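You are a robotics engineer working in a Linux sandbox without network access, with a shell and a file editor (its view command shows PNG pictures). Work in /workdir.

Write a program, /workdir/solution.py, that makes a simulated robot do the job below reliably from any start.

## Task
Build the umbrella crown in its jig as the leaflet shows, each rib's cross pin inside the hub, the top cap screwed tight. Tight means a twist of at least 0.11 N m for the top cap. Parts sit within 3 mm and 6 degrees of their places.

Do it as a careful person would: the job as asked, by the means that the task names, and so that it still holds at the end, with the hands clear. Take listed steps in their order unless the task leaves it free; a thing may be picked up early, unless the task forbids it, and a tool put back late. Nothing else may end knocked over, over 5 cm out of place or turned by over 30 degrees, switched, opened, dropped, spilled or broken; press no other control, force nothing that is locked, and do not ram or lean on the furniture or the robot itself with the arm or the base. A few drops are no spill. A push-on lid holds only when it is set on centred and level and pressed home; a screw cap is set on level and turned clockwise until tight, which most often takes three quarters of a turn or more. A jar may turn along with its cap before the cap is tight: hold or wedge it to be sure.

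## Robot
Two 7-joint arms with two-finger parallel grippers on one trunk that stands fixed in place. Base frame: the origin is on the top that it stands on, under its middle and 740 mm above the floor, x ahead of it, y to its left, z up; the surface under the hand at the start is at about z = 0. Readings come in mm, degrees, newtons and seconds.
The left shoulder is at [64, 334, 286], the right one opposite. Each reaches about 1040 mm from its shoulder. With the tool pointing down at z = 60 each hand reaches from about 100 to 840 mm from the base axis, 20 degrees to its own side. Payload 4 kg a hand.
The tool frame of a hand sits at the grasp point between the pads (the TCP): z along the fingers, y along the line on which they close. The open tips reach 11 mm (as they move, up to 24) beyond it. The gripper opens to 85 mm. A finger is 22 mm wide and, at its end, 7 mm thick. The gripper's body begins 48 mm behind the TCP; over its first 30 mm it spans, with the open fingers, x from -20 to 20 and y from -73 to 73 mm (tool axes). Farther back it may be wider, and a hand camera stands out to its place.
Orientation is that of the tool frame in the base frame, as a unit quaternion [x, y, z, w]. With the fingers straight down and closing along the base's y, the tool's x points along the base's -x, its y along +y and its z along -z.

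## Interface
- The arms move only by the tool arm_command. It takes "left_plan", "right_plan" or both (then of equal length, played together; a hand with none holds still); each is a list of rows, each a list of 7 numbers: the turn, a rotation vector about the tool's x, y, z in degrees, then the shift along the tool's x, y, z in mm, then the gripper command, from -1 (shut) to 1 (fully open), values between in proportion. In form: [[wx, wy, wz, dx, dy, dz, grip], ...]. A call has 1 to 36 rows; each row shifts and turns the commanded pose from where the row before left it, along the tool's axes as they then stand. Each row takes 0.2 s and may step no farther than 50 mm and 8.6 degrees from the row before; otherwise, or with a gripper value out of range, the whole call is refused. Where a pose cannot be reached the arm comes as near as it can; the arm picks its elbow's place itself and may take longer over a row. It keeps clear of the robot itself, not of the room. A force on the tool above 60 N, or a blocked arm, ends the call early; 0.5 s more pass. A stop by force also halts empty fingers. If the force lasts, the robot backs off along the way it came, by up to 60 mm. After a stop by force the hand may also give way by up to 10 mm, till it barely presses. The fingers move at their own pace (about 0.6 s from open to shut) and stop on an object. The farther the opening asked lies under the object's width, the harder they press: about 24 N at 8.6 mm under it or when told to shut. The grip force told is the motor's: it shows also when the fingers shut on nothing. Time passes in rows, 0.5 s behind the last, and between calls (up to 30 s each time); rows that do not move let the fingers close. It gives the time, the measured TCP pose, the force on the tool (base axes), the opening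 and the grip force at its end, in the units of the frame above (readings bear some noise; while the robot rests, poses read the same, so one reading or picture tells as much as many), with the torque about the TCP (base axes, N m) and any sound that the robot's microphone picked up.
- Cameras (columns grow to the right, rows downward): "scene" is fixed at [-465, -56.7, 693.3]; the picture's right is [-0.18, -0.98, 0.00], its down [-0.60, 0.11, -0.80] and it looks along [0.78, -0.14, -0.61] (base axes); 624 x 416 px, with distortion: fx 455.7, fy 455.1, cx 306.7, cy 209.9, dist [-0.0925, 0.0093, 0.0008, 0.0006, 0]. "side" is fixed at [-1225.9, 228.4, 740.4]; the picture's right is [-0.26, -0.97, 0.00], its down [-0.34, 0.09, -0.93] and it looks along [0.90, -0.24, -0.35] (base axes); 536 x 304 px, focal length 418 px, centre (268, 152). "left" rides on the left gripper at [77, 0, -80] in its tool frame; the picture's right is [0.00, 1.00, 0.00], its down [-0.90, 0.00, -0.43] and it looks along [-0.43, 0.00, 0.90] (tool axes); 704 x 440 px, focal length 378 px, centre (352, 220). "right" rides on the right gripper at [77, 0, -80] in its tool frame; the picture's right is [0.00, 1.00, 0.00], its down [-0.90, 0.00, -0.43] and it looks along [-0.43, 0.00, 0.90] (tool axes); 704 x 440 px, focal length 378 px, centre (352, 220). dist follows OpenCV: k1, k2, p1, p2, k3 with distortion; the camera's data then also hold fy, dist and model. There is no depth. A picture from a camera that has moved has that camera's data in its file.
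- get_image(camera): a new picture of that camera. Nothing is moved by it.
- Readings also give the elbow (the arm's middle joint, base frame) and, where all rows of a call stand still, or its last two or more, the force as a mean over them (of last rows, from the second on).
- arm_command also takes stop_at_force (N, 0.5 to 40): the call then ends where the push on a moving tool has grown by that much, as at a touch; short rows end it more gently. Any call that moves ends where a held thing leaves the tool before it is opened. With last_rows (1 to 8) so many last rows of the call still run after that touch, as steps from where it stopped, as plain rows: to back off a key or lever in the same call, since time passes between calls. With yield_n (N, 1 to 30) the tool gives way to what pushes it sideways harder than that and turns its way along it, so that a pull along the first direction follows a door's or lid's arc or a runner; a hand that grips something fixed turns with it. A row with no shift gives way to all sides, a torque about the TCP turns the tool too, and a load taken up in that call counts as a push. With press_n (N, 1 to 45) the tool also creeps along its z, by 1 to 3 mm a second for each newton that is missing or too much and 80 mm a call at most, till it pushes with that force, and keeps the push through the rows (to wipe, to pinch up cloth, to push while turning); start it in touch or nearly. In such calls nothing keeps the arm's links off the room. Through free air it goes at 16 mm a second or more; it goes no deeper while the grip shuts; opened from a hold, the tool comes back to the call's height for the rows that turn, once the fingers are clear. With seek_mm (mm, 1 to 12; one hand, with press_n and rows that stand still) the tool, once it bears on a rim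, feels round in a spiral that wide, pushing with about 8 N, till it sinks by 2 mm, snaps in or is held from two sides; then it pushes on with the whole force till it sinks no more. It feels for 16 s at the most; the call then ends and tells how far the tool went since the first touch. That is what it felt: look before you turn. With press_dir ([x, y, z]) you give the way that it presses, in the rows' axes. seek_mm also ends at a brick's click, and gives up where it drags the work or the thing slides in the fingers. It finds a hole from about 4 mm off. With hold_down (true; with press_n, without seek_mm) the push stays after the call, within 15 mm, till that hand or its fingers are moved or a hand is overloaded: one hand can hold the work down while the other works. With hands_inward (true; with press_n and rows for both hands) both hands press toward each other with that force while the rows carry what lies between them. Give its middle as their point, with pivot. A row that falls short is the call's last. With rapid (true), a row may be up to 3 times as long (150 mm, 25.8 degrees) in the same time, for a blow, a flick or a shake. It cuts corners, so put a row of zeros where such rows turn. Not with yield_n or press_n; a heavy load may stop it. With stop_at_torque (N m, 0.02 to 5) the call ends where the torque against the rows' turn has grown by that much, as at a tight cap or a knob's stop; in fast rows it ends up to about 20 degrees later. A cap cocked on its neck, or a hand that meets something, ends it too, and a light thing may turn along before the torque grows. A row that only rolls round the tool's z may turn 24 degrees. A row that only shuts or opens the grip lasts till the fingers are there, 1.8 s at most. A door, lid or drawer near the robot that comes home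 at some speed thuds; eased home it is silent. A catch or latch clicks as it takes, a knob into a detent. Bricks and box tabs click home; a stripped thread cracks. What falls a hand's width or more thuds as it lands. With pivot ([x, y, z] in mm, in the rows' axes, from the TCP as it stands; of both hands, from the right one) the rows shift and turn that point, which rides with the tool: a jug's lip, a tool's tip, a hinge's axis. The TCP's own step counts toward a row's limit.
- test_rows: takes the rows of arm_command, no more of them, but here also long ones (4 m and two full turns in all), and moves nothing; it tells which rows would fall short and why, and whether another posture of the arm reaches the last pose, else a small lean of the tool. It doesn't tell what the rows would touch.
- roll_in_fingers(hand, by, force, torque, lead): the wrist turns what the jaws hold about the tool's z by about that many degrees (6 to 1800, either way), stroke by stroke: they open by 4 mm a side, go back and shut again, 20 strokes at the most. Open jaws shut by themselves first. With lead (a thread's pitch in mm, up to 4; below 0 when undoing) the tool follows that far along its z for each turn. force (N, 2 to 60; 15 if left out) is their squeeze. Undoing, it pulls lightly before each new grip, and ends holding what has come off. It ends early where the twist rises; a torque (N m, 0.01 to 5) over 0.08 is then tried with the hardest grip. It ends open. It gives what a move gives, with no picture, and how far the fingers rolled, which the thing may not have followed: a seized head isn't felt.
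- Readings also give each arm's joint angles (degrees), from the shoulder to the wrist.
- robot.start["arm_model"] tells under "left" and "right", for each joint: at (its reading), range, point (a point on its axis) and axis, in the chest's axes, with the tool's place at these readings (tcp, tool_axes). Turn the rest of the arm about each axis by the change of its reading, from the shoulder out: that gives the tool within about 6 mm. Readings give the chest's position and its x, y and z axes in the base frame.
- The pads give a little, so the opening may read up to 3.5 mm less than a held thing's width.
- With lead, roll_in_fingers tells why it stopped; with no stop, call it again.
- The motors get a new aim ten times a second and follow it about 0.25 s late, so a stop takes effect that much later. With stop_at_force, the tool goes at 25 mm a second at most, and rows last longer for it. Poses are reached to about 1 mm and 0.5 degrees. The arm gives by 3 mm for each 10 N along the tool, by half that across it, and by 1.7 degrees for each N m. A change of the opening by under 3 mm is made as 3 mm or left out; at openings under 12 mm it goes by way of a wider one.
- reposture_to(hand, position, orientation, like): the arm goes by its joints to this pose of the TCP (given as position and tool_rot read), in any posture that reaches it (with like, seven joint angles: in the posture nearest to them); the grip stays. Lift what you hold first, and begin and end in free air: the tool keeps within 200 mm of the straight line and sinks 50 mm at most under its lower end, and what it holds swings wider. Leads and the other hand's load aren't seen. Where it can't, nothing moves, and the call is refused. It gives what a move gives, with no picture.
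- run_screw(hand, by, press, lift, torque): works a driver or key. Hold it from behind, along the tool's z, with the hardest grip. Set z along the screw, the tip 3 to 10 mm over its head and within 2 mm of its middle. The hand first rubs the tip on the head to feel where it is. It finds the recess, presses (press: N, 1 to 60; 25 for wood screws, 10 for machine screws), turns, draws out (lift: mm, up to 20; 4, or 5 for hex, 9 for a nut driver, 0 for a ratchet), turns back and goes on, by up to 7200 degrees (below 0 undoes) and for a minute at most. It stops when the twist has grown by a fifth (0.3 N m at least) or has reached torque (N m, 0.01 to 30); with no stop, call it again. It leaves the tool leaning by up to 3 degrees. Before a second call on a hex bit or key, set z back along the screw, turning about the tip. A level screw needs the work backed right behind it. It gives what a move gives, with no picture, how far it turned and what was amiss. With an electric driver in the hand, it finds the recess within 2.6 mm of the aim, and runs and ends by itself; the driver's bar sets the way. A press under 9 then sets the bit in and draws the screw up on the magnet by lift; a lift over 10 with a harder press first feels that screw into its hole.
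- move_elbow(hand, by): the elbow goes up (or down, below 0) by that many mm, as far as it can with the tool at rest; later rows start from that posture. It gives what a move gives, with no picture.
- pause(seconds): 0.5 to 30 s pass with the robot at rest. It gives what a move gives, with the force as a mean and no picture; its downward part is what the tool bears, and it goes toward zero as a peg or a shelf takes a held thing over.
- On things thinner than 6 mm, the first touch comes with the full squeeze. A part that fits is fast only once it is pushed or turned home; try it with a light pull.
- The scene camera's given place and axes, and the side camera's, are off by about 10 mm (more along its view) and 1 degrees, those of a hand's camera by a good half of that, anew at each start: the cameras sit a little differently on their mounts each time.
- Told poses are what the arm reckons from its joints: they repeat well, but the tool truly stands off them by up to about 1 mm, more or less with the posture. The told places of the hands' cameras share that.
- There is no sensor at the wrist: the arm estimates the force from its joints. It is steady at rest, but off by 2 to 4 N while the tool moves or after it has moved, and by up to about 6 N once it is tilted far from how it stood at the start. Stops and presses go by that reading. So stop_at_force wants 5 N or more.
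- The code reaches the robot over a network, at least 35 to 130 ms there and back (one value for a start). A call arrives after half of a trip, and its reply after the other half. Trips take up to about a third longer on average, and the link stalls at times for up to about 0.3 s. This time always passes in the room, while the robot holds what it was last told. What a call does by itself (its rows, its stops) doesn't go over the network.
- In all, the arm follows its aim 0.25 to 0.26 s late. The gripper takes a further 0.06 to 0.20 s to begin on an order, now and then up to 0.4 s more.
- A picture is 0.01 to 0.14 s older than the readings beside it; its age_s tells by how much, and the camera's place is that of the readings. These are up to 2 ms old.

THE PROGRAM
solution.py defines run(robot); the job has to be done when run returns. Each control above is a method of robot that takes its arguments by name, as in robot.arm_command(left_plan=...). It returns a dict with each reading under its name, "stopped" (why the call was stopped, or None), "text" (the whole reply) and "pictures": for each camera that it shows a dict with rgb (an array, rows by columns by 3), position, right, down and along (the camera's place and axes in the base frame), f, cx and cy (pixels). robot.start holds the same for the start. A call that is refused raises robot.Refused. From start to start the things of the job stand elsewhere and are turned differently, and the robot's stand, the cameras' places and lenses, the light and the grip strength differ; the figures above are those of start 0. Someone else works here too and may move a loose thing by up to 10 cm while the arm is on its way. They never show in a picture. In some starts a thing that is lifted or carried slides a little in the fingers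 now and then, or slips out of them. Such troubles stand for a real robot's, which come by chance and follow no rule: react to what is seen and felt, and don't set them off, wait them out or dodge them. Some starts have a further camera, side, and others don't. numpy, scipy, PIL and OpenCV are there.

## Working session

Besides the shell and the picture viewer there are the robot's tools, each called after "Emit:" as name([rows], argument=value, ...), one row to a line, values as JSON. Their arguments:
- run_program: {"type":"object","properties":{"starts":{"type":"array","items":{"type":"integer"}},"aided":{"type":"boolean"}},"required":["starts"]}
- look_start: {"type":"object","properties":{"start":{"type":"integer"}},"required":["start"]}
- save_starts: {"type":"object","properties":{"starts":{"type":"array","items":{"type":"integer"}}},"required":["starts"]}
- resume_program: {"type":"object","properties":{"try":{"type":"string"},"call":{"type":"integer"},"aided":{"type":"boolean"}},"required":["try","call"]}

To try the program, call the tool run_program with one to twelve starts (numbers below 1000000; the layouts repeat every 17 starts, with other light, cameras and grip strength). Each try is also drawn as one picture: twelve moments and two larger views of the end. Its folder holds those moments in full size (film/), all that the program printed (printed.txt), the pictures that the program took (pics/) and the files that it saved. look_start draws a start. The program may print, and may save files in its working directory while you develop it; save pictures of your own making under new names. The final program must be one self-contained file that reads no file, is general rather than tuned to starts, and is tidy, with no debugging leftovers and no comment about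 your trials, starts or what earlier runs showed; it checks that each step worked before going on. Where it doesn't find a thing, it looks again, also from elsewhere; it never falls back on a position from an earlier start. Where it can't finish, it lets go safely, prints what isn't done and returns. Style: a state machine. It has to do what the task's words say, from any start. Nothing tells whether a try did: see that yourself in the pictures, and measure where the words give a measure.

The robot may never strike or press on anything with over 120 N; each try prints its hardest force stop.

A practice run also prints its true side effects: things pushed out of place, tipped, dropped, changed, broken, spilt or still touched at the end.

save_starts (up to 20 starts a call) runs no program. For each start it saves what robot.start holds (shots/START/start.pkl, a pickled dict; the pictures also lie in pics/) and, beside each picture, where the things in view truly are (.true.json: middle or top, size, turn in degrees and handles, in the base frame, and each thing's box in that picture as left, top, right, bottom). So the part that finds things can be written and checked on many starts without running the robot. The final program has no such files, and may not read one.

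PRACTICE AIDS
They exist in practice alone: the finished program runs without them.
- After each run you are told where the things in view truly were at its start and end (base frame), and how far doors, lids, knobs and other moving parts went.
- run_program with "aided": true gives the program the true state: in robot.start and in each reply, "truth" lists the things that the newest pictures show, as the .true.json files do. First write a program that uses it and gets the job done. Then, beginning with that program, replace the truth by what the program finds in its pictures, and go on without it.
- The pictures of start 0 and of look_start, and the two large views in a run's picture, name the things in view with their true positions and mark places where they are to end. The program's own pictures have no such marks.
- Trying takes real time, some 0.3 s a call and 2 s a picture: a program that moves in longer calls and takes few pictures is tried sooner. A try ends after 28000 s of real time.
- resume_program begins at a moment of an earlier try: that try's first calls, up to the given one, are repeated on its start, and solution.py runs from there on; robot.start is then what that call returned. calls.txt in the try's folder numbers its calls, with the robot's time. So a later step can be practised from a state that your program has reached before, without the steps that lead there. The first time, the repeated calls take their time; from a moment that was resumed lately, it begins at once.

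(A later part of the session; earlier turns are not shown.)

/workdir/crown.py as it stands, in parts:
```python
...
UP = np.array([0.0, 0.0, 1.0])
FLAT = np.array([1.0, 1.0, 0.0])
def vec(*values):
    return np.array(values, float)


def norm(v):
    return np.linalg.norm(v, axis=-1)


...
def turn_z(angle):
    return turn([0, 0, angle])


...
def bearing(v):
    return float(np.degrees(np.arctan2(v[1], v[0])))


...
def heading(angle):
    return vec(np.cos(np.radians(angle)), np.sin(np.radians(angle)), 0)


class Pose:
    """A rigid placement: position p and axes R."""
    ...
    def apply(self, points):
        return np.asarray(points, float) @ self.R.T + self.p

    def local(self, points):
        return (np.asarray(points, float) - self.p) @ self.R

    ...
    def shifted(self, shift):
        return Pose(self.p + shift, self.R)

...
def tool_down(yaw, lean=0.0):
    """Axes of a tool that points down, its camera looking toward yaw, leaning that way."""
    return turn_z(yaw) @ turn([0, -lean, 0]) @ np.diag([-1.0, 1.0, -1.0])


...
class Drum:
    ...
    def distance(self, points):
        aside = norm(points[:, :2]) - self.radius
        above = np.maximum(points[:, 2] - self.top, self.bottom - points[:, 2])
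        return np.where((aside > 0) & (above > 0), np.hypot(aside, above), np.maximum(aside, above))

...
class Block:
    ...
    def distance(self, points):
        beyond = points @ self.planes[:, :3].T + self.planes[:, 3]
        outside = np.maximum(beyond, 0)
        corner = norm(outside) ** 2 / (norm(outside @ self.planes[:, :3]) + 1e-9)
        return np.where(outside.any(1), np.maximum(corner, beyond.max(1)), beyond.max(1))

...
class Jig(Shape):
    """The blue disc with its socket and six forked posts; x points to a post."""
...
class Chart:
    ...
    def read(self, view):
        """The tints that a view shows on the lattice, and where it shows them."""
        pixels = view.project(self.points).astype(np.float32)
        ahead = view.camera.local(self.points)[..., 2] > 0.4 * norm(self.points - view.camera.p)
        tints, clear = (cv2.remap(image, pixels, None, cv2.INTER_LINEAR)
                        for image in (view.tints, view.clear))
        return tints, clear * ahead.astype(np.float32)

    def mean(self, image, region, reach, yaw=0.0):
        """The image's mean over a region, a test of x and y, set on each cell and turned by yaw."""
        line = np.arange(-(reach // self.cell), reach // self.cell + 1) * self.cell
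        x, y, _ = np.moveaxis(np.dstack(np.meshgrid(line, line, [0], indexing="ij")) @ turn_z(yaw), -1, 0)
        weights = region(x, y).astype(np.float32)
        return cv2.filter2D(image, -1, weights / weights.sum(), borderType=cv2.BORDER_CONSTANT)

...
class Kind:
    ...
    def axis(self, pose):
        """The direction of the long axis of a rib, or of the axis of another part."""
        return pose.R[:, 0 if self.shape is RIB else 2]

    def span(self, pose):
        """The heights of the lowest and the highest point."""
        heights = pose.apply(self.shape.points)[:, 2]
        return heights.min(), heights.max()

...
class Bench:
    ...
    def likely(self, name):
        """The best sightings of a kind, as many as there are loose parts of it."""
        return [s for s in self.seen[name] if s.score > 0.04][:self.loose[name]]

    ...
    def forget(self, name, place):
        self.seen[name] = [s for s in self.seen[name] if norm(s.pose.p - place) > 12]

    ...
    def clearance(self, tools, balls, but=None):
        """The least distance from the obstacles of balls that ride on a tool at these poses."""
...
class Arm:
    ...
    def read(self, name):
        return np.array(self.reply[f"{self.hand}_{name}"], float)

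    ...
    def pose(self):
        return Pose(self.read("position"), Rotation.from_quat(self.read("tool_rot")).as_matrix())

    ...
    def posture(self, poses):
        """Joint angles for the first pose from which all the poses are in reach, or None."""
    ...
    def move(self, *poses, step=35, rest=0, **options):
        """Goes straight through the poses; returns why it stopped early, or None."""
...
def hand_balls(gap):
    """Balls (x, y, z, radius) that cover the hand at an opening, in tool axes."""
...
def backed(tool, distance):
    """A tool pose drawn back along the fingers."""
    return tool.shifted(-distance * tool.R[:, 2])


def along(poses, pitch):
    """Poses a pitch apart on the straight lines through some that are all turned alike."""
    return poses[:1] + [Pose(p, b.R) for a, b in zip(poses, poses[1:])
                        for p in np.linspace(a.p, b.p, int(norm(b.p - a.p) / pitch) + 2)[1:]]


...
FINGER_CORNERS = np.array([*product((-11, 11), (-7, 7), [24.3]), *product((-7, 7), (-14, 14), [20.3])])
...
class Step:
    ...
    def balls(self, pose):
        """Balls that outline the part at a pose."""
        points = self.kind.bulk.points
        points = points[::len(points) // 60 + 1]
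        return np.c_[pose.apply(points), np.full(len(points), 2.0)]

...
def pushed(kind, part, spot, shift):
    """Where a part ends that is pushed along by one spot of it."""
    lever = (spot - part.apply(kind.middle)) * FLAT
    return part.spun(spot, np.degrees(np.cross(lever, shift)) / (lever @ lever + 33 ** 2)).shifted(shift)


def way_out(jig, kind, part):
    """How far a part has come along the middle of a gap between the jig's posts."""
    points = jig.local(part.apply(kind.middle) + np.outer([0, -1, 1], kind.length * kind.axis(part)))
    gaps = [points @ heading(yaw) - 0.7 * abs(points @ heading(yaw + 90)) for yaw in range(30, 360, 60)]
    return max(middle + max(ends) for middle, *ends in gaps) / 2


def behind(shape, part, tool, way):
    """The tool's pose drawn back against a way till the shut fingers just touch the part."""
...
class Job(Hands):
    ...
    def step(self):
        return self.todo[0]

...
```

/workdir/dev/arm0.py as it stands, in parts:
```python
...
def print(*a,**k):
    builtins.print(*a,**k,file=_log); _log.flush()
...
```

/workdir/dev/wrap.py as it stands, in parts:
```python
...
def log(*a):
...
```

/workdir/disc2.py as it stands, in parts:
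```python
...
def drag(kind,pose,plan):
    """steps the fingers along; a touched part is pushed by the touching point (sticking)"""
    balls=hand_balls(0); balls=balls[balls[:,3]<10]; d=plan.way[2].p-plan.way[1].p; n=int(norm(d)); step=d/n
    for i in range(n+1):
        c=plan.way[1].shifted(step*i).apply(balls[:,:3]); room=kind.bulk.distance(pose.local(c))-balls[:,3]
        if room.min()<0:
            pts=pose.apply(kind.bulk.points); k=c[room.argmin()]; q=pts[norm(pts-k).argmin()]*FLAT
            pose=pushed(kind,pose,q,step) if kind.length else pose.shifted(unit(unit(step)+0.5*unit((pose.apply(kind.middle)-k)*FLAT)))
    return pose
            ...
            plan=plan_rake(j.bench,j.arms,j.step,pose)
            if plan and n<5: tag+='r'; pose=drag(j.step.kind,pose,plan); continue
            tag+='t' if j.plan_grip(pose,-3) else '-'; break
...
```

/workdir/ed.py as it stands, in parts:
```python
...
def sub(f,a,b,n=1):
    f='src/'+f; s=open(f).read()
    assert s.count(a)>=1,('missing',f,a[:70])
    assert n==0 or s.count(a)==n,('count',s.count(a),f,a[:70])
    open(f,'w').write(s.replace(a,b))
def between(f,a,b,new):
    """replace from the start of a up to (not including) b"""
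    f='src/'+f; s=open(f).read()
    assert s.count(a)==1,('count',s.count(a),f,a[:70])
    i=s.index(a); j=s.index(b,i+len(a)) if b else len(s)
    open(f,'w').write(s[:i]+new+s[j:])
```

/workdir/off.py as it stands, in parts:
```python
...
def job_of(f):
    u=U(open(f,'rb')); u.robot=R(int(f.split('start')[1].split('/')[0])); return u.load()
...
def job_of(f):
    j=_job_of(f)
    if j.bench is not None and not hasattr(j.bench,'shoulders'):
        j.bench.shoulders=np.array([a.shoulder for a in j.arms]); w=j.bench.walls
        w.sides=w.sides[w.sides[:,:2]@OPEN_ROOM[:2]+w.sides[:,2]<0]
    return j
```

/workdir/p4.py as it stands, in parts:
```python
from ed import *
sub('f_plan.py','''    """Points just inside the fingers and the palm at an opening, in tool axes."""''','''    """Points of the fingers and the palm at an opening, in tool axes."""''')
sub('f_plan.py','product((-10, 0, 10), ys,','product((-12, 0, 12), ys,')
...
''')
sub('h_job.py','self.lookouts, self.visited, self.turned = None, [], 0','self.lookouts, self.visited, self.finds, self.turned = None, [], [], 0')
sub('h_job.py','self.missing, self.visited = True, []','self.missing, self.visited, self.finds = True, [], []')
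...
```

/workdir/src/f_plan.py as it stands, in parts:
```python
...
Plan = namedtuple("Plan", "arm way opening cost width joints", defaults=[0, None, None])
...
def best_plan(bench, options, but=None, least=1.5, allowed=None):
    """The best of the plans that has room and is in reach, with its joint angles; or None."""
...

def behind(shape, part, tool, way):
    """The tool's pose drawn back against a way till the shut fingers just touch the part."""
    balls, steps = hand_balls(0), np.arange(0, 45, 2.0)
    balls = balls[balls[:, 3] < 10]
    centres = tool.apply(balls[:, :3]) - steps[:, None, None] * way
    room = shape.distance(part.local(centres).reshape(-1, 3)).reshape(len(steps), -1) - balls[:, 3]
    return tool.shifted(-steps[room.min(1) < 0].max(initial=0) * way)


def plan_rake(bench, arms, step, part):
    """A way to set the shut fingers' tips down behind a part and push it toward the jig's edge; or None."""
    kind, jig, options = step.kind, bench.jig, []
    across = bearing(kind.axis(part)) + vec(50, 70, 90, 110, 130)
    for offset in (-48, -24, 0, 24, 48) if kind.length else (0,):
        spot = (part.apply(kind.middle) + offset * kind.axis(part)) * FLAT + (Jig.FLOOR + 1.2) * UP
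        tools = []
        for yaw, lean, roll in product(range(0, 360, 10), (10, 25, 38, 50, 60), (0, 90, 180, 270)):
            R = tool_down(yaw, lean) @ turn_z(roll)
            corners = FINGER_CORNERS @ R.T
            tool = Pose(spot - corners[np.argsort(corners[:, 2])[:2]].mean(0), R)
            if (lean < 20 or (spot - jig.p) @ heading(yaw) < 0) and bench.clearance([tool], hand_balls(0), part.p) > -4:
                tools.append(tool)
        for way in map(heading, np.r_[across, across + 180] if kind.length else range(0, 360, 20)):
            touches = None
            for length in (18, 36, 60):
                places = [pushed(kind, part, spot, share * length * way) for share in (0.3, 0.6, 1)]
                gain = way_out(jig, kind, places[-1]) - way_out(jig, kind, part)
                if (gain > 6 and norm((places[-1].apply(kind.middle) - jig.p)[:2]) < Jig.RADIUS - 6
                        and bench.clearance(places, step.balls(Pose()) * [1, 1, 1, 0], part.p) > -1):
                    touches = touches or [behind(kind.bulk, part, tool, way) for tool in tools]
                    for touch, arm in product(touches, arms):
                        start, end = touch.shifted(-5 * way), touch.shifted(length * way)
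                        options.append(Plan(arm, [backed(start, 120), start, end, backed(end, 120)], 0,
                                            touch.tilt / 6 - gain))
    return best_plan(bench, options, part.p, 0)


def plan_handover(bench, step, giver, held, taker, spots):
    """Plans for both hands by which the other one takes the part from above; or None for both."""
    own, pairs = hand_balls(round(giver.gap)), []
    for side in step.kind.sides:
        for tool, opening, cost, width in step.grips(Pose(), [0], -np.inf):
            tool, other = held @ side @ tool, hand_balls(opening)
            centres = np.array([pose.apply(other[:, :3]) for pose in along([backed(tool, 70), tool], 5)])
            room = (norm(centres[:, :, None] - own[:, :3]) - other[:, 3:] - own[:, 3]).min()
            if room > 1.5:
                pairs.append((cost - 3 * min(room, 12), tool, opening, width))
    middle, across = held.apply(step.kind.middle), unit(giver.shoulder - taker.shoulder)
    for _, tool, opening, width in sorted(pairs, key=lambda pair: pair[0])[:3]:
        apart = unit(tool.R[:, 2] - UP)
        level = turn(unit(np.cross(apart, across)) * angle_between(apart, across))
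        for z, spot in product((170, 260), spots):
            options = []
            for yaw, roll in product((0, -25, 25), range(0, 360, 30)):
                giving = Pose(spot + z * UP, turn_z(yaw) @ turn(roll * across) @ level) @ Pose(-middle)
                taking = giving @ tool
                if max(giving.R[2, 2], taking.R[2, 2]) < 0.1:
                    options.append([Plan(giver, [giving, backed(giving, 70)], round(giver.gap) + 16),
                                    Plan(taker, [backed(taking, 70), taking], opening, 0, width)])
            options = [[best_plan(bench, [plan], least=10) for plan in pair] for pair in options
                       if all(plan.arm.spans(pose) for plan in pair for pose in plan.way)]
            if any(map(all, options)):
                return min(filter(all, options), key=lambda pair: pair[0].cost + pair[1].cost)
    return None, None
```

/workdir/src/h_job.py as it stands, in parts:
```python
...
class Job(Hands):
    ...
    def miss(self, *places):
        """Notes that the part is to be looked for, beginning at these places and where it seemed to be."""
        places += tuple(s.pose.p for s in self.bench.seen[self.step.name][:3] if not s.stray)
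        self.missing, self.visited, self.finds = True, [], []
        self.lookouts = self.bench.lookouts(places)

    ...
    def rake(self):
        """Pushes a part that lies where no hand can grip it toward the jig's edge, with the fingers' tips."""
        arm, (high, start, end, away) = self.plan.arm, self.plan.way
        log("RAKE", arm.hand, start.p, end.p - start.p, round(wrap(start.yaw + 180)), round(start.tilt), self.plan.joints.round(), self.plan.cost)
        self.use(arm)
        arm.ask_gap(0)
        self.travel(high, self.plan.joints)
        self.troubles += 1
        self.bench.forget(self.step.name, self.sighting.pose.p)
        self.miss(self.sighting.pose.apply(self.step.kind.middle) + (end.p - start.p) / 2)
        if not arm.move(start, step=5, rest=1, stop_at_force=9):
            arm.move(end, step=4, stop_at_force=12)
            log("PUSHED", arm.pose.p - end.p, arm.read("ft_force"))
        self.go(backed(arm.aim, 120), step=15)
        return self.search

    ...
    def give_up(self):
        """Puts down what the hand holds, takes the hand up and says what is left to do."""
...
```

```bash
cd /workdir && cut -c1-200 runs/032_start370/log.txt | sed 's/array//g' | grep -v '^   \[v' | awk '/^RAKE/{n=12} {if(n>0 || $0 !~ /^   \. /) print; n--}' | head -120
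```

```text
   > choose call 203
STEP rib 2
PLAN True None
PLAN False None
   > rake call 203
RAKE right [278.25  94.49  36.97] [-63.88  12.02   0.  ] -100 50 [ 84.  52. -30.  96.  65.  86. -66.] -51.040787071698034
   . l t402.6 aim [370.83 401.95 790.68] y103 t47 err [-0.03  0.25  0.02] F[-1.1 -1.3 -1.9] g85.2 q[-12  -2   1  21   0 114  90]  
   . l t403.6 aim [370.83 401.95 790.68] y103 t47 err [-0.33 -0.05  0.12] F[-1.3 -1.2 -1.9] g85.2 q[-12  -2   1  21   0 114  90]  
   . r t407.1 aim [330.11 105.1  185.  ] y148 t0 err [-0.41 -0.2   0.  ] F[-0.4  0.9  0. ] g85.2 q[ 58  33   0  84   0  63 -90]  
   . r t408.1 aim [330.11 105.1  185.  ] y148 t0 err [-0.41 -0.2   0.  ] F[ 0.   0.7 -0.3] g85.2 q[ 58  33   0  84   0  63 -90]  
   . r t409.3 aim [330.11 105.1  185.  ] y148 t0 err [-0.41 -0.2   0.  ] F[ 0.   0.6 -0.5] g85.2 q[ 58  33   0  84   0  63 -90]  
   . r t419.2 aim [330.11 105.1  185.  ] y-32 t0 err [ 0.59 -0.1  -0.1 ] F[ 0.9  1.4 -0.1] g85.2 q[57 33 -1 84  1 63 90]  
   . r t420.2 aim [330.11 105.1  185.  ] y-32 t0 err [ 0.49  0.   -0.1 ] F[1.  1.4 0. ] g85.2 q[57 33 -1 84  1 63 90]  
   . r t421.7 aim [289.39  77.41 185.  ] y-32 t0 err [-0.09 -0.51 -0.1 ] F[ 1.1 -0.5 -1.7] g85.2 q[59 28 -2 93  1 59 87]  
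   . r t423.4 aim [336.84 153.88 185.  ] y-32 t0 err [-0.14  0.02 -0.6 ] F[ 0.4  1.  -1.1] g85.2 q[60 39  0 73  0 68 88]  
CAL right [1.57 0.92 4.28 0.11 0.59 0.18] [329.79 105.42   0.  ] 30.14581766836745 0.895129130008291
   . r t437.4 aim [187.72 110.46 185.  ] y-100 t50 err [ 0.08 -0.06  0.  ] F[-1.9  0.8 -2.5] g85.2 q[ 85  44 -28  94  59  88 -57]  
PUSHED [-0.88 -0.62 -0.97] [-1.   1.7 -0.7]
   > search call 221
SEARCH [245.85  81.96   0.  ] [([307.6, 76.4, 11.9], 0, 0.82, 0.8), ([307.5, 76.4, 12.2], 1, 0.81, 0.8), ([308.0, 77.0, 11.9], 0, 0.52, 0.75), ([340.9, 120.3, 53.3], 61, 0.31, 0.22), ([334.0, 93.0, 67
   > choose call 234
STEP rib 2
PLAN True None
PLAN False None
PLAN False None
PLAN True None
PLAN False None
PLAN True ('right', ([ 291.12, -214.55,   35.34]), -172, 0, 14.7, 15, ([ 26.,  11.,   0., 134.,  -0.,  35., -18.]))
   > approach call 234
REFIND [([280.2, -215.6, 12.0], -171.5, 0.46), ([275.5, -155.3, 12.0], 10.8, 0.39), ([280.3, -185.1, 12.0], 9.3, 0.35)]
   > descend call 237
PLAN True ('right', ([ 292.04, -213.83,   35.34]), -172, 0, 14.7, 4, ([ 26.,  11.,   0., 134.,  -0.,  35., -18.]))
NEAR [4.95 0.84 0.  ] 179.9 0.89
   > descend call 240
PLAN True ('right', ([ 291.06, -213.89,   35.34]), -172, 0, 14.7, 12, ([ 26.,  11.,   0., 134.,  -0.,  35., -18.]))
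NEAR [0.29 0.15 0.  ] -0.1 0.88
   > grasp call 242
GRIP 3.6 [0.25 0.15 0.16]
HELD [-6.27 -0.   23.5 ] [-0.48 -0.03  0.  ] 0.62
   > route call 246
   > carry call 246
PLACE [267.91 140.96 126.5 ] -30 [ 49.  19.   0. 114.   0.  47. 102.] 3
INHAND 0
   > seat call 250
SEAT rib [-0.28  0.12  0.11] stopped in row 4 (right hand): the force on the tool changed by as much as was asked; the commanded pose now lies on the row's line, as far along as the tool got
   > release call 253
CHECK rib [0.29 0.14 0.  ] 0.0 0.86 183
   > advance call 256
```

```bash
cd /workdir && cat off.py | head -50; cat > rk.py <<'E'
from off import *
import time
j=job_of('runs/032_start370/s0234_choose.pkl')
b=j.bench; s=b.likely('rib')[0]; part=s.pose; kind=j.step.kind; jig=b.jig
print(part.p,part.yaw,jig.p,jig.yaw,[x.pose.p for x in b.likely('rib')])
across = bearing(kind.axis(part)) + vec(50, 70, 90, 110, 130)
for offset in (-48,-24,0,24,48):
    spot = (part.apply(kind.middle) + offset * kind.axis(part)) * FLAT + (Jig.FLOOR + 1.2) * UP
    res=[]
    for yaw, lean, roll in product(range(0, 360, 10), (10, 25, 38, 50, 60), (0, 90, 180, 270)):
        R = tool_down(yaw, lean) @ turn_z(roll)
        corners = FINGER_CORNERS @ R.T
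        tool = Pose(spot - corners[np.argsort(corners[:, 2])[:2]].mean(0), R)
        res.append((round(b.clearance([tool], hand_balls(0), part.p),1),yaw,lean,roll))
    print(offset,spot-jig.p,sorted(res)[::-1][:8])
    for a in np.r_[across,across+180]:
        way=heading(a); o=[]
        for length in (18,36,60):
            places = [pushed(kind, part, spot, share * length * way) for share in (0.3, 0.6, 1)]
            gain = way_out(jig, kind, places[-1]) - way_out(jig, kind, part)
            o.append((round(gain),round(b.clearance(places, j.step.balls(Pose()) * [1, 1, 1, 0], part.p))))
        if max(x[0] for x in o)>3: print('   ',round(a%360),o)
E
python3 rk.py
```

```text
"""offline access to saved Job states"""
import pickle,glob,io,sys,numpy as np
import crown
from crown import *
from tools import lv,crop,draw,bgr
np.set_printoptions(precision=2,suppress=True,linewidth=200,legacy="1.25")
crown.log=lambda *a: print(*a)
class R:
    class Refused(Exception): pass
    def __init__(s,n): s.start=pickle.load(open(f'shots/{n if n<34 else n%17}/start.pkl','rb'))
class U(pickle.Unpickler):
    def persistent_load(self,k):
        return self.robot if k=="robot" else self.robot.start if k=="reply" else STEPS[k[1]] if k[0]=="step" else getattr(crown,k[1])
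def job_of(f):
    u=U(open(f,'rb')); u.robot=R(int(f.split('start')[1].split('/')[0])); return u.load()
_job_of=job_of
def job_of(f):
    j=_job_of(f)
    if j.bench is not None and not hasattr(j.bench,'shoulders'):
        j.bench.shoulders=np.array([a.shoulder for a in j.arms]); w=j.bench.walls
        w.sides=w.sides[w.sides[:,:2]@OPEN_ROOM[:2]+w.sides[:,2]<0]
    return j
[307.6   76.43  11.9 ] 115.7533505946479 [330.11 105.1    0.  ] 29.980502144130657 [array([307.6 ,  76.43,  11.9 ]), array([ 285.18, -215.4 ,   12.  ]), array([ 275.54, -155.87,   12.  ]), array([ 280.35, -185.64,   12.  ])]
-48 [ -1.66 -71.9   13.2 ] [(0.9, 20, 60, 90), (-2.0, 30, 60, 270), (-2.0, 30, 60, 90), (-3.9, 30, 50, 90), (-5.0, 40, 60, 270), (-5.0, 40, 60, 90), (-5.1, 180, 25, 270), (-5.1, 180, 25, 90)]
    166 [(4, 2), (8, 2), (1, 2)]
    186 [(9, 2), (20, 2), (27, 2)]
    206 [(13, 2), (29, 2), (52, -1)]
    226 [(16, 0), (32, 0), (52, 1)]
    246 [(15, -4), (26, -2), (42, -4)]
    346 [(-4, 2), (16, 2), (39, 2)]
    6 [(-7, 2), (10, 2), (22, 2)]
-24 [-12.09 -50.29  13.2 ] [(3.1, 60, 50, 270), (3.1, 60, 50, 90), (3.1, 50, 50, 90), (3.1, 40, 50, 90), (2.6, 60, 60, 270), (2.6, 60, 60, 90), (2.6, 50, 60, 270), (2.6, 50, 60, 90)]
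    166 [(7, 2), (11, 2), (9, -3)]
    186 [(14, 2), (26, 2), (26, 1)]
    206 [(18, 2), (37, 2), (51, 2)]
    226 [(20, 0), (42, 0), (70, 2)]
    246 [(20, -2), (37, -2), (60, 0)]
    346 [(0, 2), (21, 2), (35, 2)]
    6 [(-3, 2), (10, 2), (13, -3)]
0 [-22.52 -28.67  13.2 ] [(-0.2, 50, 60, 270), (-0.2, 50, 60, 90), (-0.3, 60, 60, 270), (-0.3, 60, 60, 90), (-0.6, 70, 60, 270), (-1.0, 80, 60, 270), (-2.9, 70, 50, 270), (-3.5, 50, 50, 90)]
    166 [(5, 2), (17, 2), (40, 2)]
    186 [(11, 2), (21, 2), (42, -4)]
    206 [(15, 2), (30, 2), (50, -4)]
    226 [(17, 0), (35, 0), (58, -4)]
    246 [(18, -5), (36, -3), (59, -5)]
    346 [(-1, 1), (21, -12), (40, -12)]
    6 [(-3, -2), (16, -13), (14, -13)]
    26 [(-8, -3), (4, -13), (-10, -13)]
24 [-32.94  -7.05  13.2 ] [(-1.1, 0, 60, 270), (-1.1, 0, 60, 90), (-1.2, 350, 60, 90), (-1.3, 340, 60, 90), (-4.0, 70, 60, 270), (-4.6, 0, 25, 180), (-4.6, 0, 25, 0), (-5.0, 350, 10, 180)]
    166 [(1, 2), (21, 2), (49, 2)]
    186 [(2, 2), (24, 2), (49, 2)]
    206 [(2, 2), (15, 2), (29, 1)]
    226 [(5, 2), (10, 2), (18, -5)]
    246 [(8, -1), (14, -2), (29, -5)]
    346 [(-2, -2), (3, -12), (17, -12)]
48 [-43.37  14.56  13.2 ] [(2.6, 10, 50, 270), (2.6, 0, 60, 270), (2.6, 0, 60, 90), (2.2, 0, 50, 90), (0.9, 0, 50, 270), (-0.1, 20, 50, 270), (-0.1, 10, 10, 180), (-2.4, 280, 60, 90)]
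    166 [(-3, 2), (14, 2), (32, 2)]
    186 [(-3, 2), (15, 2), (40, 2)]
    206 [(-4, 2), (11, 2), (27, 2)]
    246 [(3, 2), (3, 2), (14, 2)]
    346 [(4, -4), (4, -10), (2, -10)]
    6 [(4, 1), (3, -9), (-1, -10)]
    66 [(-5, 2), (-9, 2), (5, 2)]
```

```bash
cd /workdir && cat >> rk.py <<'E'
print('----')
for offset,a in ((-24,206),(-24,226),(-24,246),(-48,206),(-48,226),(48,186),(48,166),(-24,346),(-48,346)):
    spot = (part.apply(kind.middle) + offset * kind.axis(part)) * FLAT + (Jig.FLOOR + 1.2) * UP
    way=heading(a); res=[]
    for yaw, lean, roll in product(range(0, 360, 10), (10, 25, 38, 50, 60,70), (0, 90, 180, 270)):
        R = tool_down(yaw, lean) @ turn_z(roll)
        corners = FINGER_CORNERS @ R.T
        tool = Pose(spot - corners[np.argsort(corners[:, 2])[:2]].mean(0), R)
        if b.clearance([tool], hand_balls(0), part.p)<-8: continue
        t=behind(kind.bulk,part,tool,way); st=t.shifted(-5*way); en=t.shifted(18*way)
        w=[backed(st,120),st,en,backed(en,120)]
        res.append((round(b.clearance(along(w,12), hand_balls(0), part.p),1),round(b.clearance([st], hand_balls(0), part.p),1),round(norm(t.p-tool.p)),yaw,lean,roll,[int(arm.posture(w) is not None) for arm in j.arms]))
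    print(offset,a,sorted(res)[::-1][:5])
E
python3 rk.py | sed -n '/----/,$p'
```

```text
----
-24 206 [(-1.3, -1.3, 12, 40, 60, 90, [0, 1]), (-5.1, -5.1, 12, 40, 10, 270, [1, 1]), (-5.1, -5.1, 12, 30, 10, 270, [1, 1]), (-5.3, -5.3, 12, 50, 50, 90, [0, 1]), (-5.6, -5.6, 12, 30, 60, 90, [0, 1])]
-24 226 [(-1.3, -1.3, 14, 40, 60, 90, [0, 1]), (-4.1, -3.6, 12, 60, 50, 270, [0, 1]), (-5.7, -5.7, 12, 30, 10, 270, [1, 1]), (-5.9, -5.9, 12, 60, 50, 90, [0, 1]), (-6.1, -6.1, 12, 50, 50, 90, [0, 1])]
-24 246 [(-4.4, -4.4, 18, 40, 60, 90, [0, 1]), (-5.6, -5.6, 16, 70, 60, 270, [0, 1]), (-5.6, -5.6, 16, 70, 60, 90, [0, 1]), (-5.8, -5.8, 14, 60, 50, 270, [0, 1]), (-7.5, -7.5, 16, 10, 10, 270, [1, 1])]
-48 206 [(-5.6, -5.6, 12, 30, 60, 90, [0, 1]), (-6.3, -6.3, 12, 30, 60, 270, [0, 1]), (-6.6, -5.1, 12, 10, 10, 270, [1, 1]), (-7.2, -2.2, 18, 170, 10, 90, [1, 1]), (-7.6, -4.8, 14, 10, 25, 270, [1, 1])]
-48 226 [(-6.0, -6.0, 14, 30, 60, 90, [0, 1]), (-6.4, -4.7, 20, 170, 10, 90, [1, 1]), (-6.9, -6.2, 16, 10, 25, 270, [1, 1]), (-7.4, -6.0, 12, 10, 10, 270, [1, 1]), (-8.9, -5.1, 12, 20, 10, 270, [1, 1])]
48 186 [(-1.3, -1.3, 14, 0, 60, 90, [1, 0]), (-4.8, -2.3, 14, 0, 60, 270, [1, 0]), (-7.1, -7.1, 12, 0, 50, 90, [1, 0]), (-7.8, -1.3, 8, 280, 60, 90, [0, 0]), (-8.5, -6.4, 16, 0, 70, 180, [0, 0])]
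48 166 [(-4.8, -4.8, 16, 350, 60, 90, [1, 0]), (-5.3, -5.3, 16, 0, 60, 90, [1, 0]), (-5.7, -5.1, 8, 0, 10, 180, [1, 1]), (-6.1, -6.1, 12, 280, 60, 90, [0, 0]), (-7.1, -7.1, 16, 0, 60, 270, [1, 0])]
-24 346 [(3.1, 3.1, 18, 50, 50, 90, [0, 1]), (1.2, 1.2, 16, 40, 50, 90, [0, 1]), (0.9, 2.6, 8, 40, 60, 90, [0, 1]), (-2.6, 3.1, 18, 70, 50, 270, [0, 1]), (-2.6, 0.6, 18, 70, 50, 90, [0, 1])]
-48 346 [(-5.0, -0.8, 22, 10, 10, 270, [1, 1]), (-5.7, -2.1, 22, 10, 10, 90, [1, 1]), (-5.9, 3.1, 16, 30, 50, 90, [0, 1]), (-6.2, -2.5, 22, 20, 10, 270, [1, 1]), (-7.2, -6.0, 14, 170, 10, 270, [1, 1])]
```

```bash
cd /workdir && python3 - <<'E'
from ed import *
between('f_plan.py','def behind(','def plan_handover(','''def behind(shape, part, tool, way):
    """The tool's pose drawn back against a way till the shut fingers are clear of the part."""
    balls, steps = hand_balls(0), np.arange(0, 45, 1.5)
    balls = balls[balls[:, 3] < 10]
    centres = tool.apply(balls[:, :3]) - steps[:, None, None] * way
    room = shape.distance(part.local(centres).reshape(-1, 3)).reshape(len(steps), -1) - balls[:, 3]
    return tool.shifted(-(steps[room.min(1) < 0].max(initial=0) + 3) * way)


def plan_rake(bench, arms, step, part):
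    """A way for the shut fingers' tips to push a part toward the jig's edge, or else to drag it; or None."""
    kind, jig, options = step.kind, bench.jig, []
    axis, low = kind.axis(part), Jig.FLOOR + 1.2
    for offset in (-48, -24, 0, 24, 48) if kind.length else (0,):
        spot = part.apply(kind.middle) + offset * axis
        top = spot[2] + 3 if kind.length else kind.span(part)[1]
        spot, tools = vec(*spot[:2], low), []
        for yaw, lean, roll in product(range(0, 360, 10), (10, 25, 38, 50, 60), (0, 90, 180, 270)):
            R = tool_down(yaw, lean) @ turn_z(roll)
            corners = FINGER_CORNERS @ R.T
            tool = Pose(spot - corners[np.argsort(corners[:, 2])[:2]].mean(0), R)
            if ((lean < 20 or (spot - jig.p) @ heading(yaw) < 0)
                    and bench.clearance([tool.shifted((top - 3 - low) * UP)], hand_balls(0), part.p) > -3):
                tools.append(tool)
        for way in map(heading, range(0, 360, 20)):
            starts = []
            for length in (18, 36, 60):
                places = [pushed(kind, part, spot, share * length * way) for share in (0.3, 0.6, 1)]
                gain = way_out(jig, kind, places[-1]) - way_out(jig, kind, part)
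                if (gain < 6 or norm((places[-1].apply(kind.middle) - jig.p)[:2]) > Jig.RADIUS - 6
                        or bench.clearance(places, step.balls(Pose()) * [1, 1, 1, 0], part.p) < -1):
                    continue
                if not starts:
                    starts = [(tool.shifted((top - 3 - low) * UP), 0, 20) for tool in tools]
                    if not kind.length or abs(way @ axis) < 0.77:
                        starts += [(behind(kind.shape, part, tool, way), 3, 0) for tool in tools]
                for (start, idle, cost), arm in product(starts, arms):
                    end = start.shifted((idle + length) * way)
                    options.append(Plan(arm, [backed(start, 120), start, end, backed(end, 120)], 0,
                                        cost + start.tilt / 6 - gain))
    return best_plan(bench, options, part.p, 0)


''')
sub('h_job.py','''        if not arm.move(start, step=5, rest=1, stop_at_force=9):
            arm.move(end, step=4, stop_at_force=12)''','''        if not arm.move(start, step=5, rest=1, stop_at_force=13):
            arm.move(end, step=4, stop_at_force=13)''')
E
python3 - <<'E'
s=open('/workdir/disc2.py').read()
s=s.replace('''    for i in range(n+1):
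''','''    if plan.way[1].apply(FINGER_CORNERS)[:,2].min()>13.6:
        c=plan.way[1].apply(FINGER_CORNERS); c=c[np.argsort(c[:,2])[:2]].mean(0)*FLAT
        for i in range(n): pose=pushed(kind,pose,c+i*step,step) if kind.length else pose.shifted(step)
        return pose
    for i in range(n+1):
''').replace("tag+='r';","tag+='d' if plan.way[1].apply(FINGER_CORNERS)[:,2].min()>13.6 else 'p';")
open('/workdir/disc2.py','w').write(s)
E
cat > dev/exp3.py <<'E'

def experiment(job, robot):
    job.finds = []
    job.troubles = 2
    job.bench.forget("rib", vec(277.8, 75.9, 11.9))
    job.miss(vec(300, 80, 0))
    n = len(job.todo)
    state = job.choose
    while state and len(job.todo) == n:
        log("STATE", state, job)
        job.patience -= 1
        try: state = state() if job.patience else job.give_up()
        except (Trouble, job.arm.robot.Refused, ValueError) as trouble:
            log("TROUBLE", trouble); state = job.recover if job.patience > 0 else None
E
python3 mkres.py runs/030_start370/s0203_choose.pkl dev/exp3.py; (timeout 550 python3 disc2.py 6 14 2>/tmp/e1 & timeout 550 python3 disc2.py 9 14 2>/tmp/e2; wait)
```

```text
runs/030_start370 203
9 rib 12 / 14 123 s 36d+ 53p+ 58p+ 61+ 69dt 75p+ 77p+ 80d- 81p- 86+ 88+ 88+ 89p+ 93p+
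6 rib 9 / 14 197 s 22- 37- 42p+ 43d+ 45d+ 65pp- 69+ 73+ 79dp- 82p- 85p+ 87p+ 91+ 93+
```

Emit:
resume_program(try="runs/030_start370", call=203)

```text
start 370: the program ran to its end; ended at 3653 s after 736 calls; force stops 0; side effects: none; picture: runs/033_start370/film.png
truly, at the start (base frame, mm): umbrella shaft middle [302.0, 253.0, 65.0], turned -112.0 degrees; black runner middle [407.0, 218.0, 16.0], turned -124.0 degrees; buffer spring middle [127.0, 420.0, 10.0], turned -116.0 degrees; slotted hub middle [283.0, 448.0, 10.0], turned -131.0 degrees; brass lock plate middle [175.0, 170.0, 5.0], turned -82.0 degrees; red washer middle [258.0, 342.0, 3.0], turned 120.0 degrees; umbrella rib middle [260.0, -67.0, 15.0], turned 10.0 degrees; umbrella rib middle [265.0, -97.0, 15.0], turned 8.0 degrees; umbrella rib middle [270.0, -126.0, 15.0], turned 9.0 degrees; umbrella rib middle [275.0, -156.0, 15.0], turned 11.0 degrees; umbrella rib middle [280.0, -186.0, 15.0], turned 9.0 degrees; umbrella rib middle [284.0, -215.0, 15.0], turned 8.0 degrees; top cap middle [408.0, 276.0, 9.0], turned -17.0 degrees; crown leaflet middle [577.0, 96.0, 133.0], turned -96.0 degrees; shaft stand middle [302.0, 253.0, 13.0], turned -112.0 degrees; rib rest middle [269.0, -142.0, 6.0], turned -81.0 degrees
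truly, at the end (base frame, mm): umbrella shaft middle [330.0, 105.0, 71.0], turned -90.0 degrees; black runner middle [330.0, 105.0, 50.0], turned -121.0 degrees; buffer spring middle [330.0, 105.0, 76.0], turned 141.0 degrees; slotted hub middle [330.0, 105.0, 98.0], turned -151.0 degrees; brass lock plate middle [175.0, 170.0, 5.0], turned -82.0 degrees; red washer middle [258.0, 342.0, 3.0], turned 120.0 degrees; umbrella rib middle [386.0, 137.0, 106.0], turned 30.0 degrees; umbrella rib middle [330.0, 169.0, 106.0], turned 90.0 degrees; umbrella rib middle [307.0, 76.0, 15.0], turned 116.0 degrees; umbrella rib middle [275.0, -156.0, 15.0], turned 11.0 degrees; umbrella rib middle [280.0, -186.0, 15.0], turned 9.0 degrees; umbrella rib middle [284.0, -215.0, 15.0], turned 8.0 degrees; top cap middle [408.0, 276.0, 9.0], turned -17.0 degrees; crown leaflet middle [577.0, 96.0, 133.0], turned -96.0 degrees; shaft stand middle [303.0, 253.0, 13.0], turned -112.0 degrees; rib rest middle [269.0, -142.0, 6.0], turned -81.0 degrees
Not done: rib, rib, rib, rib, plate, washer, cap
```

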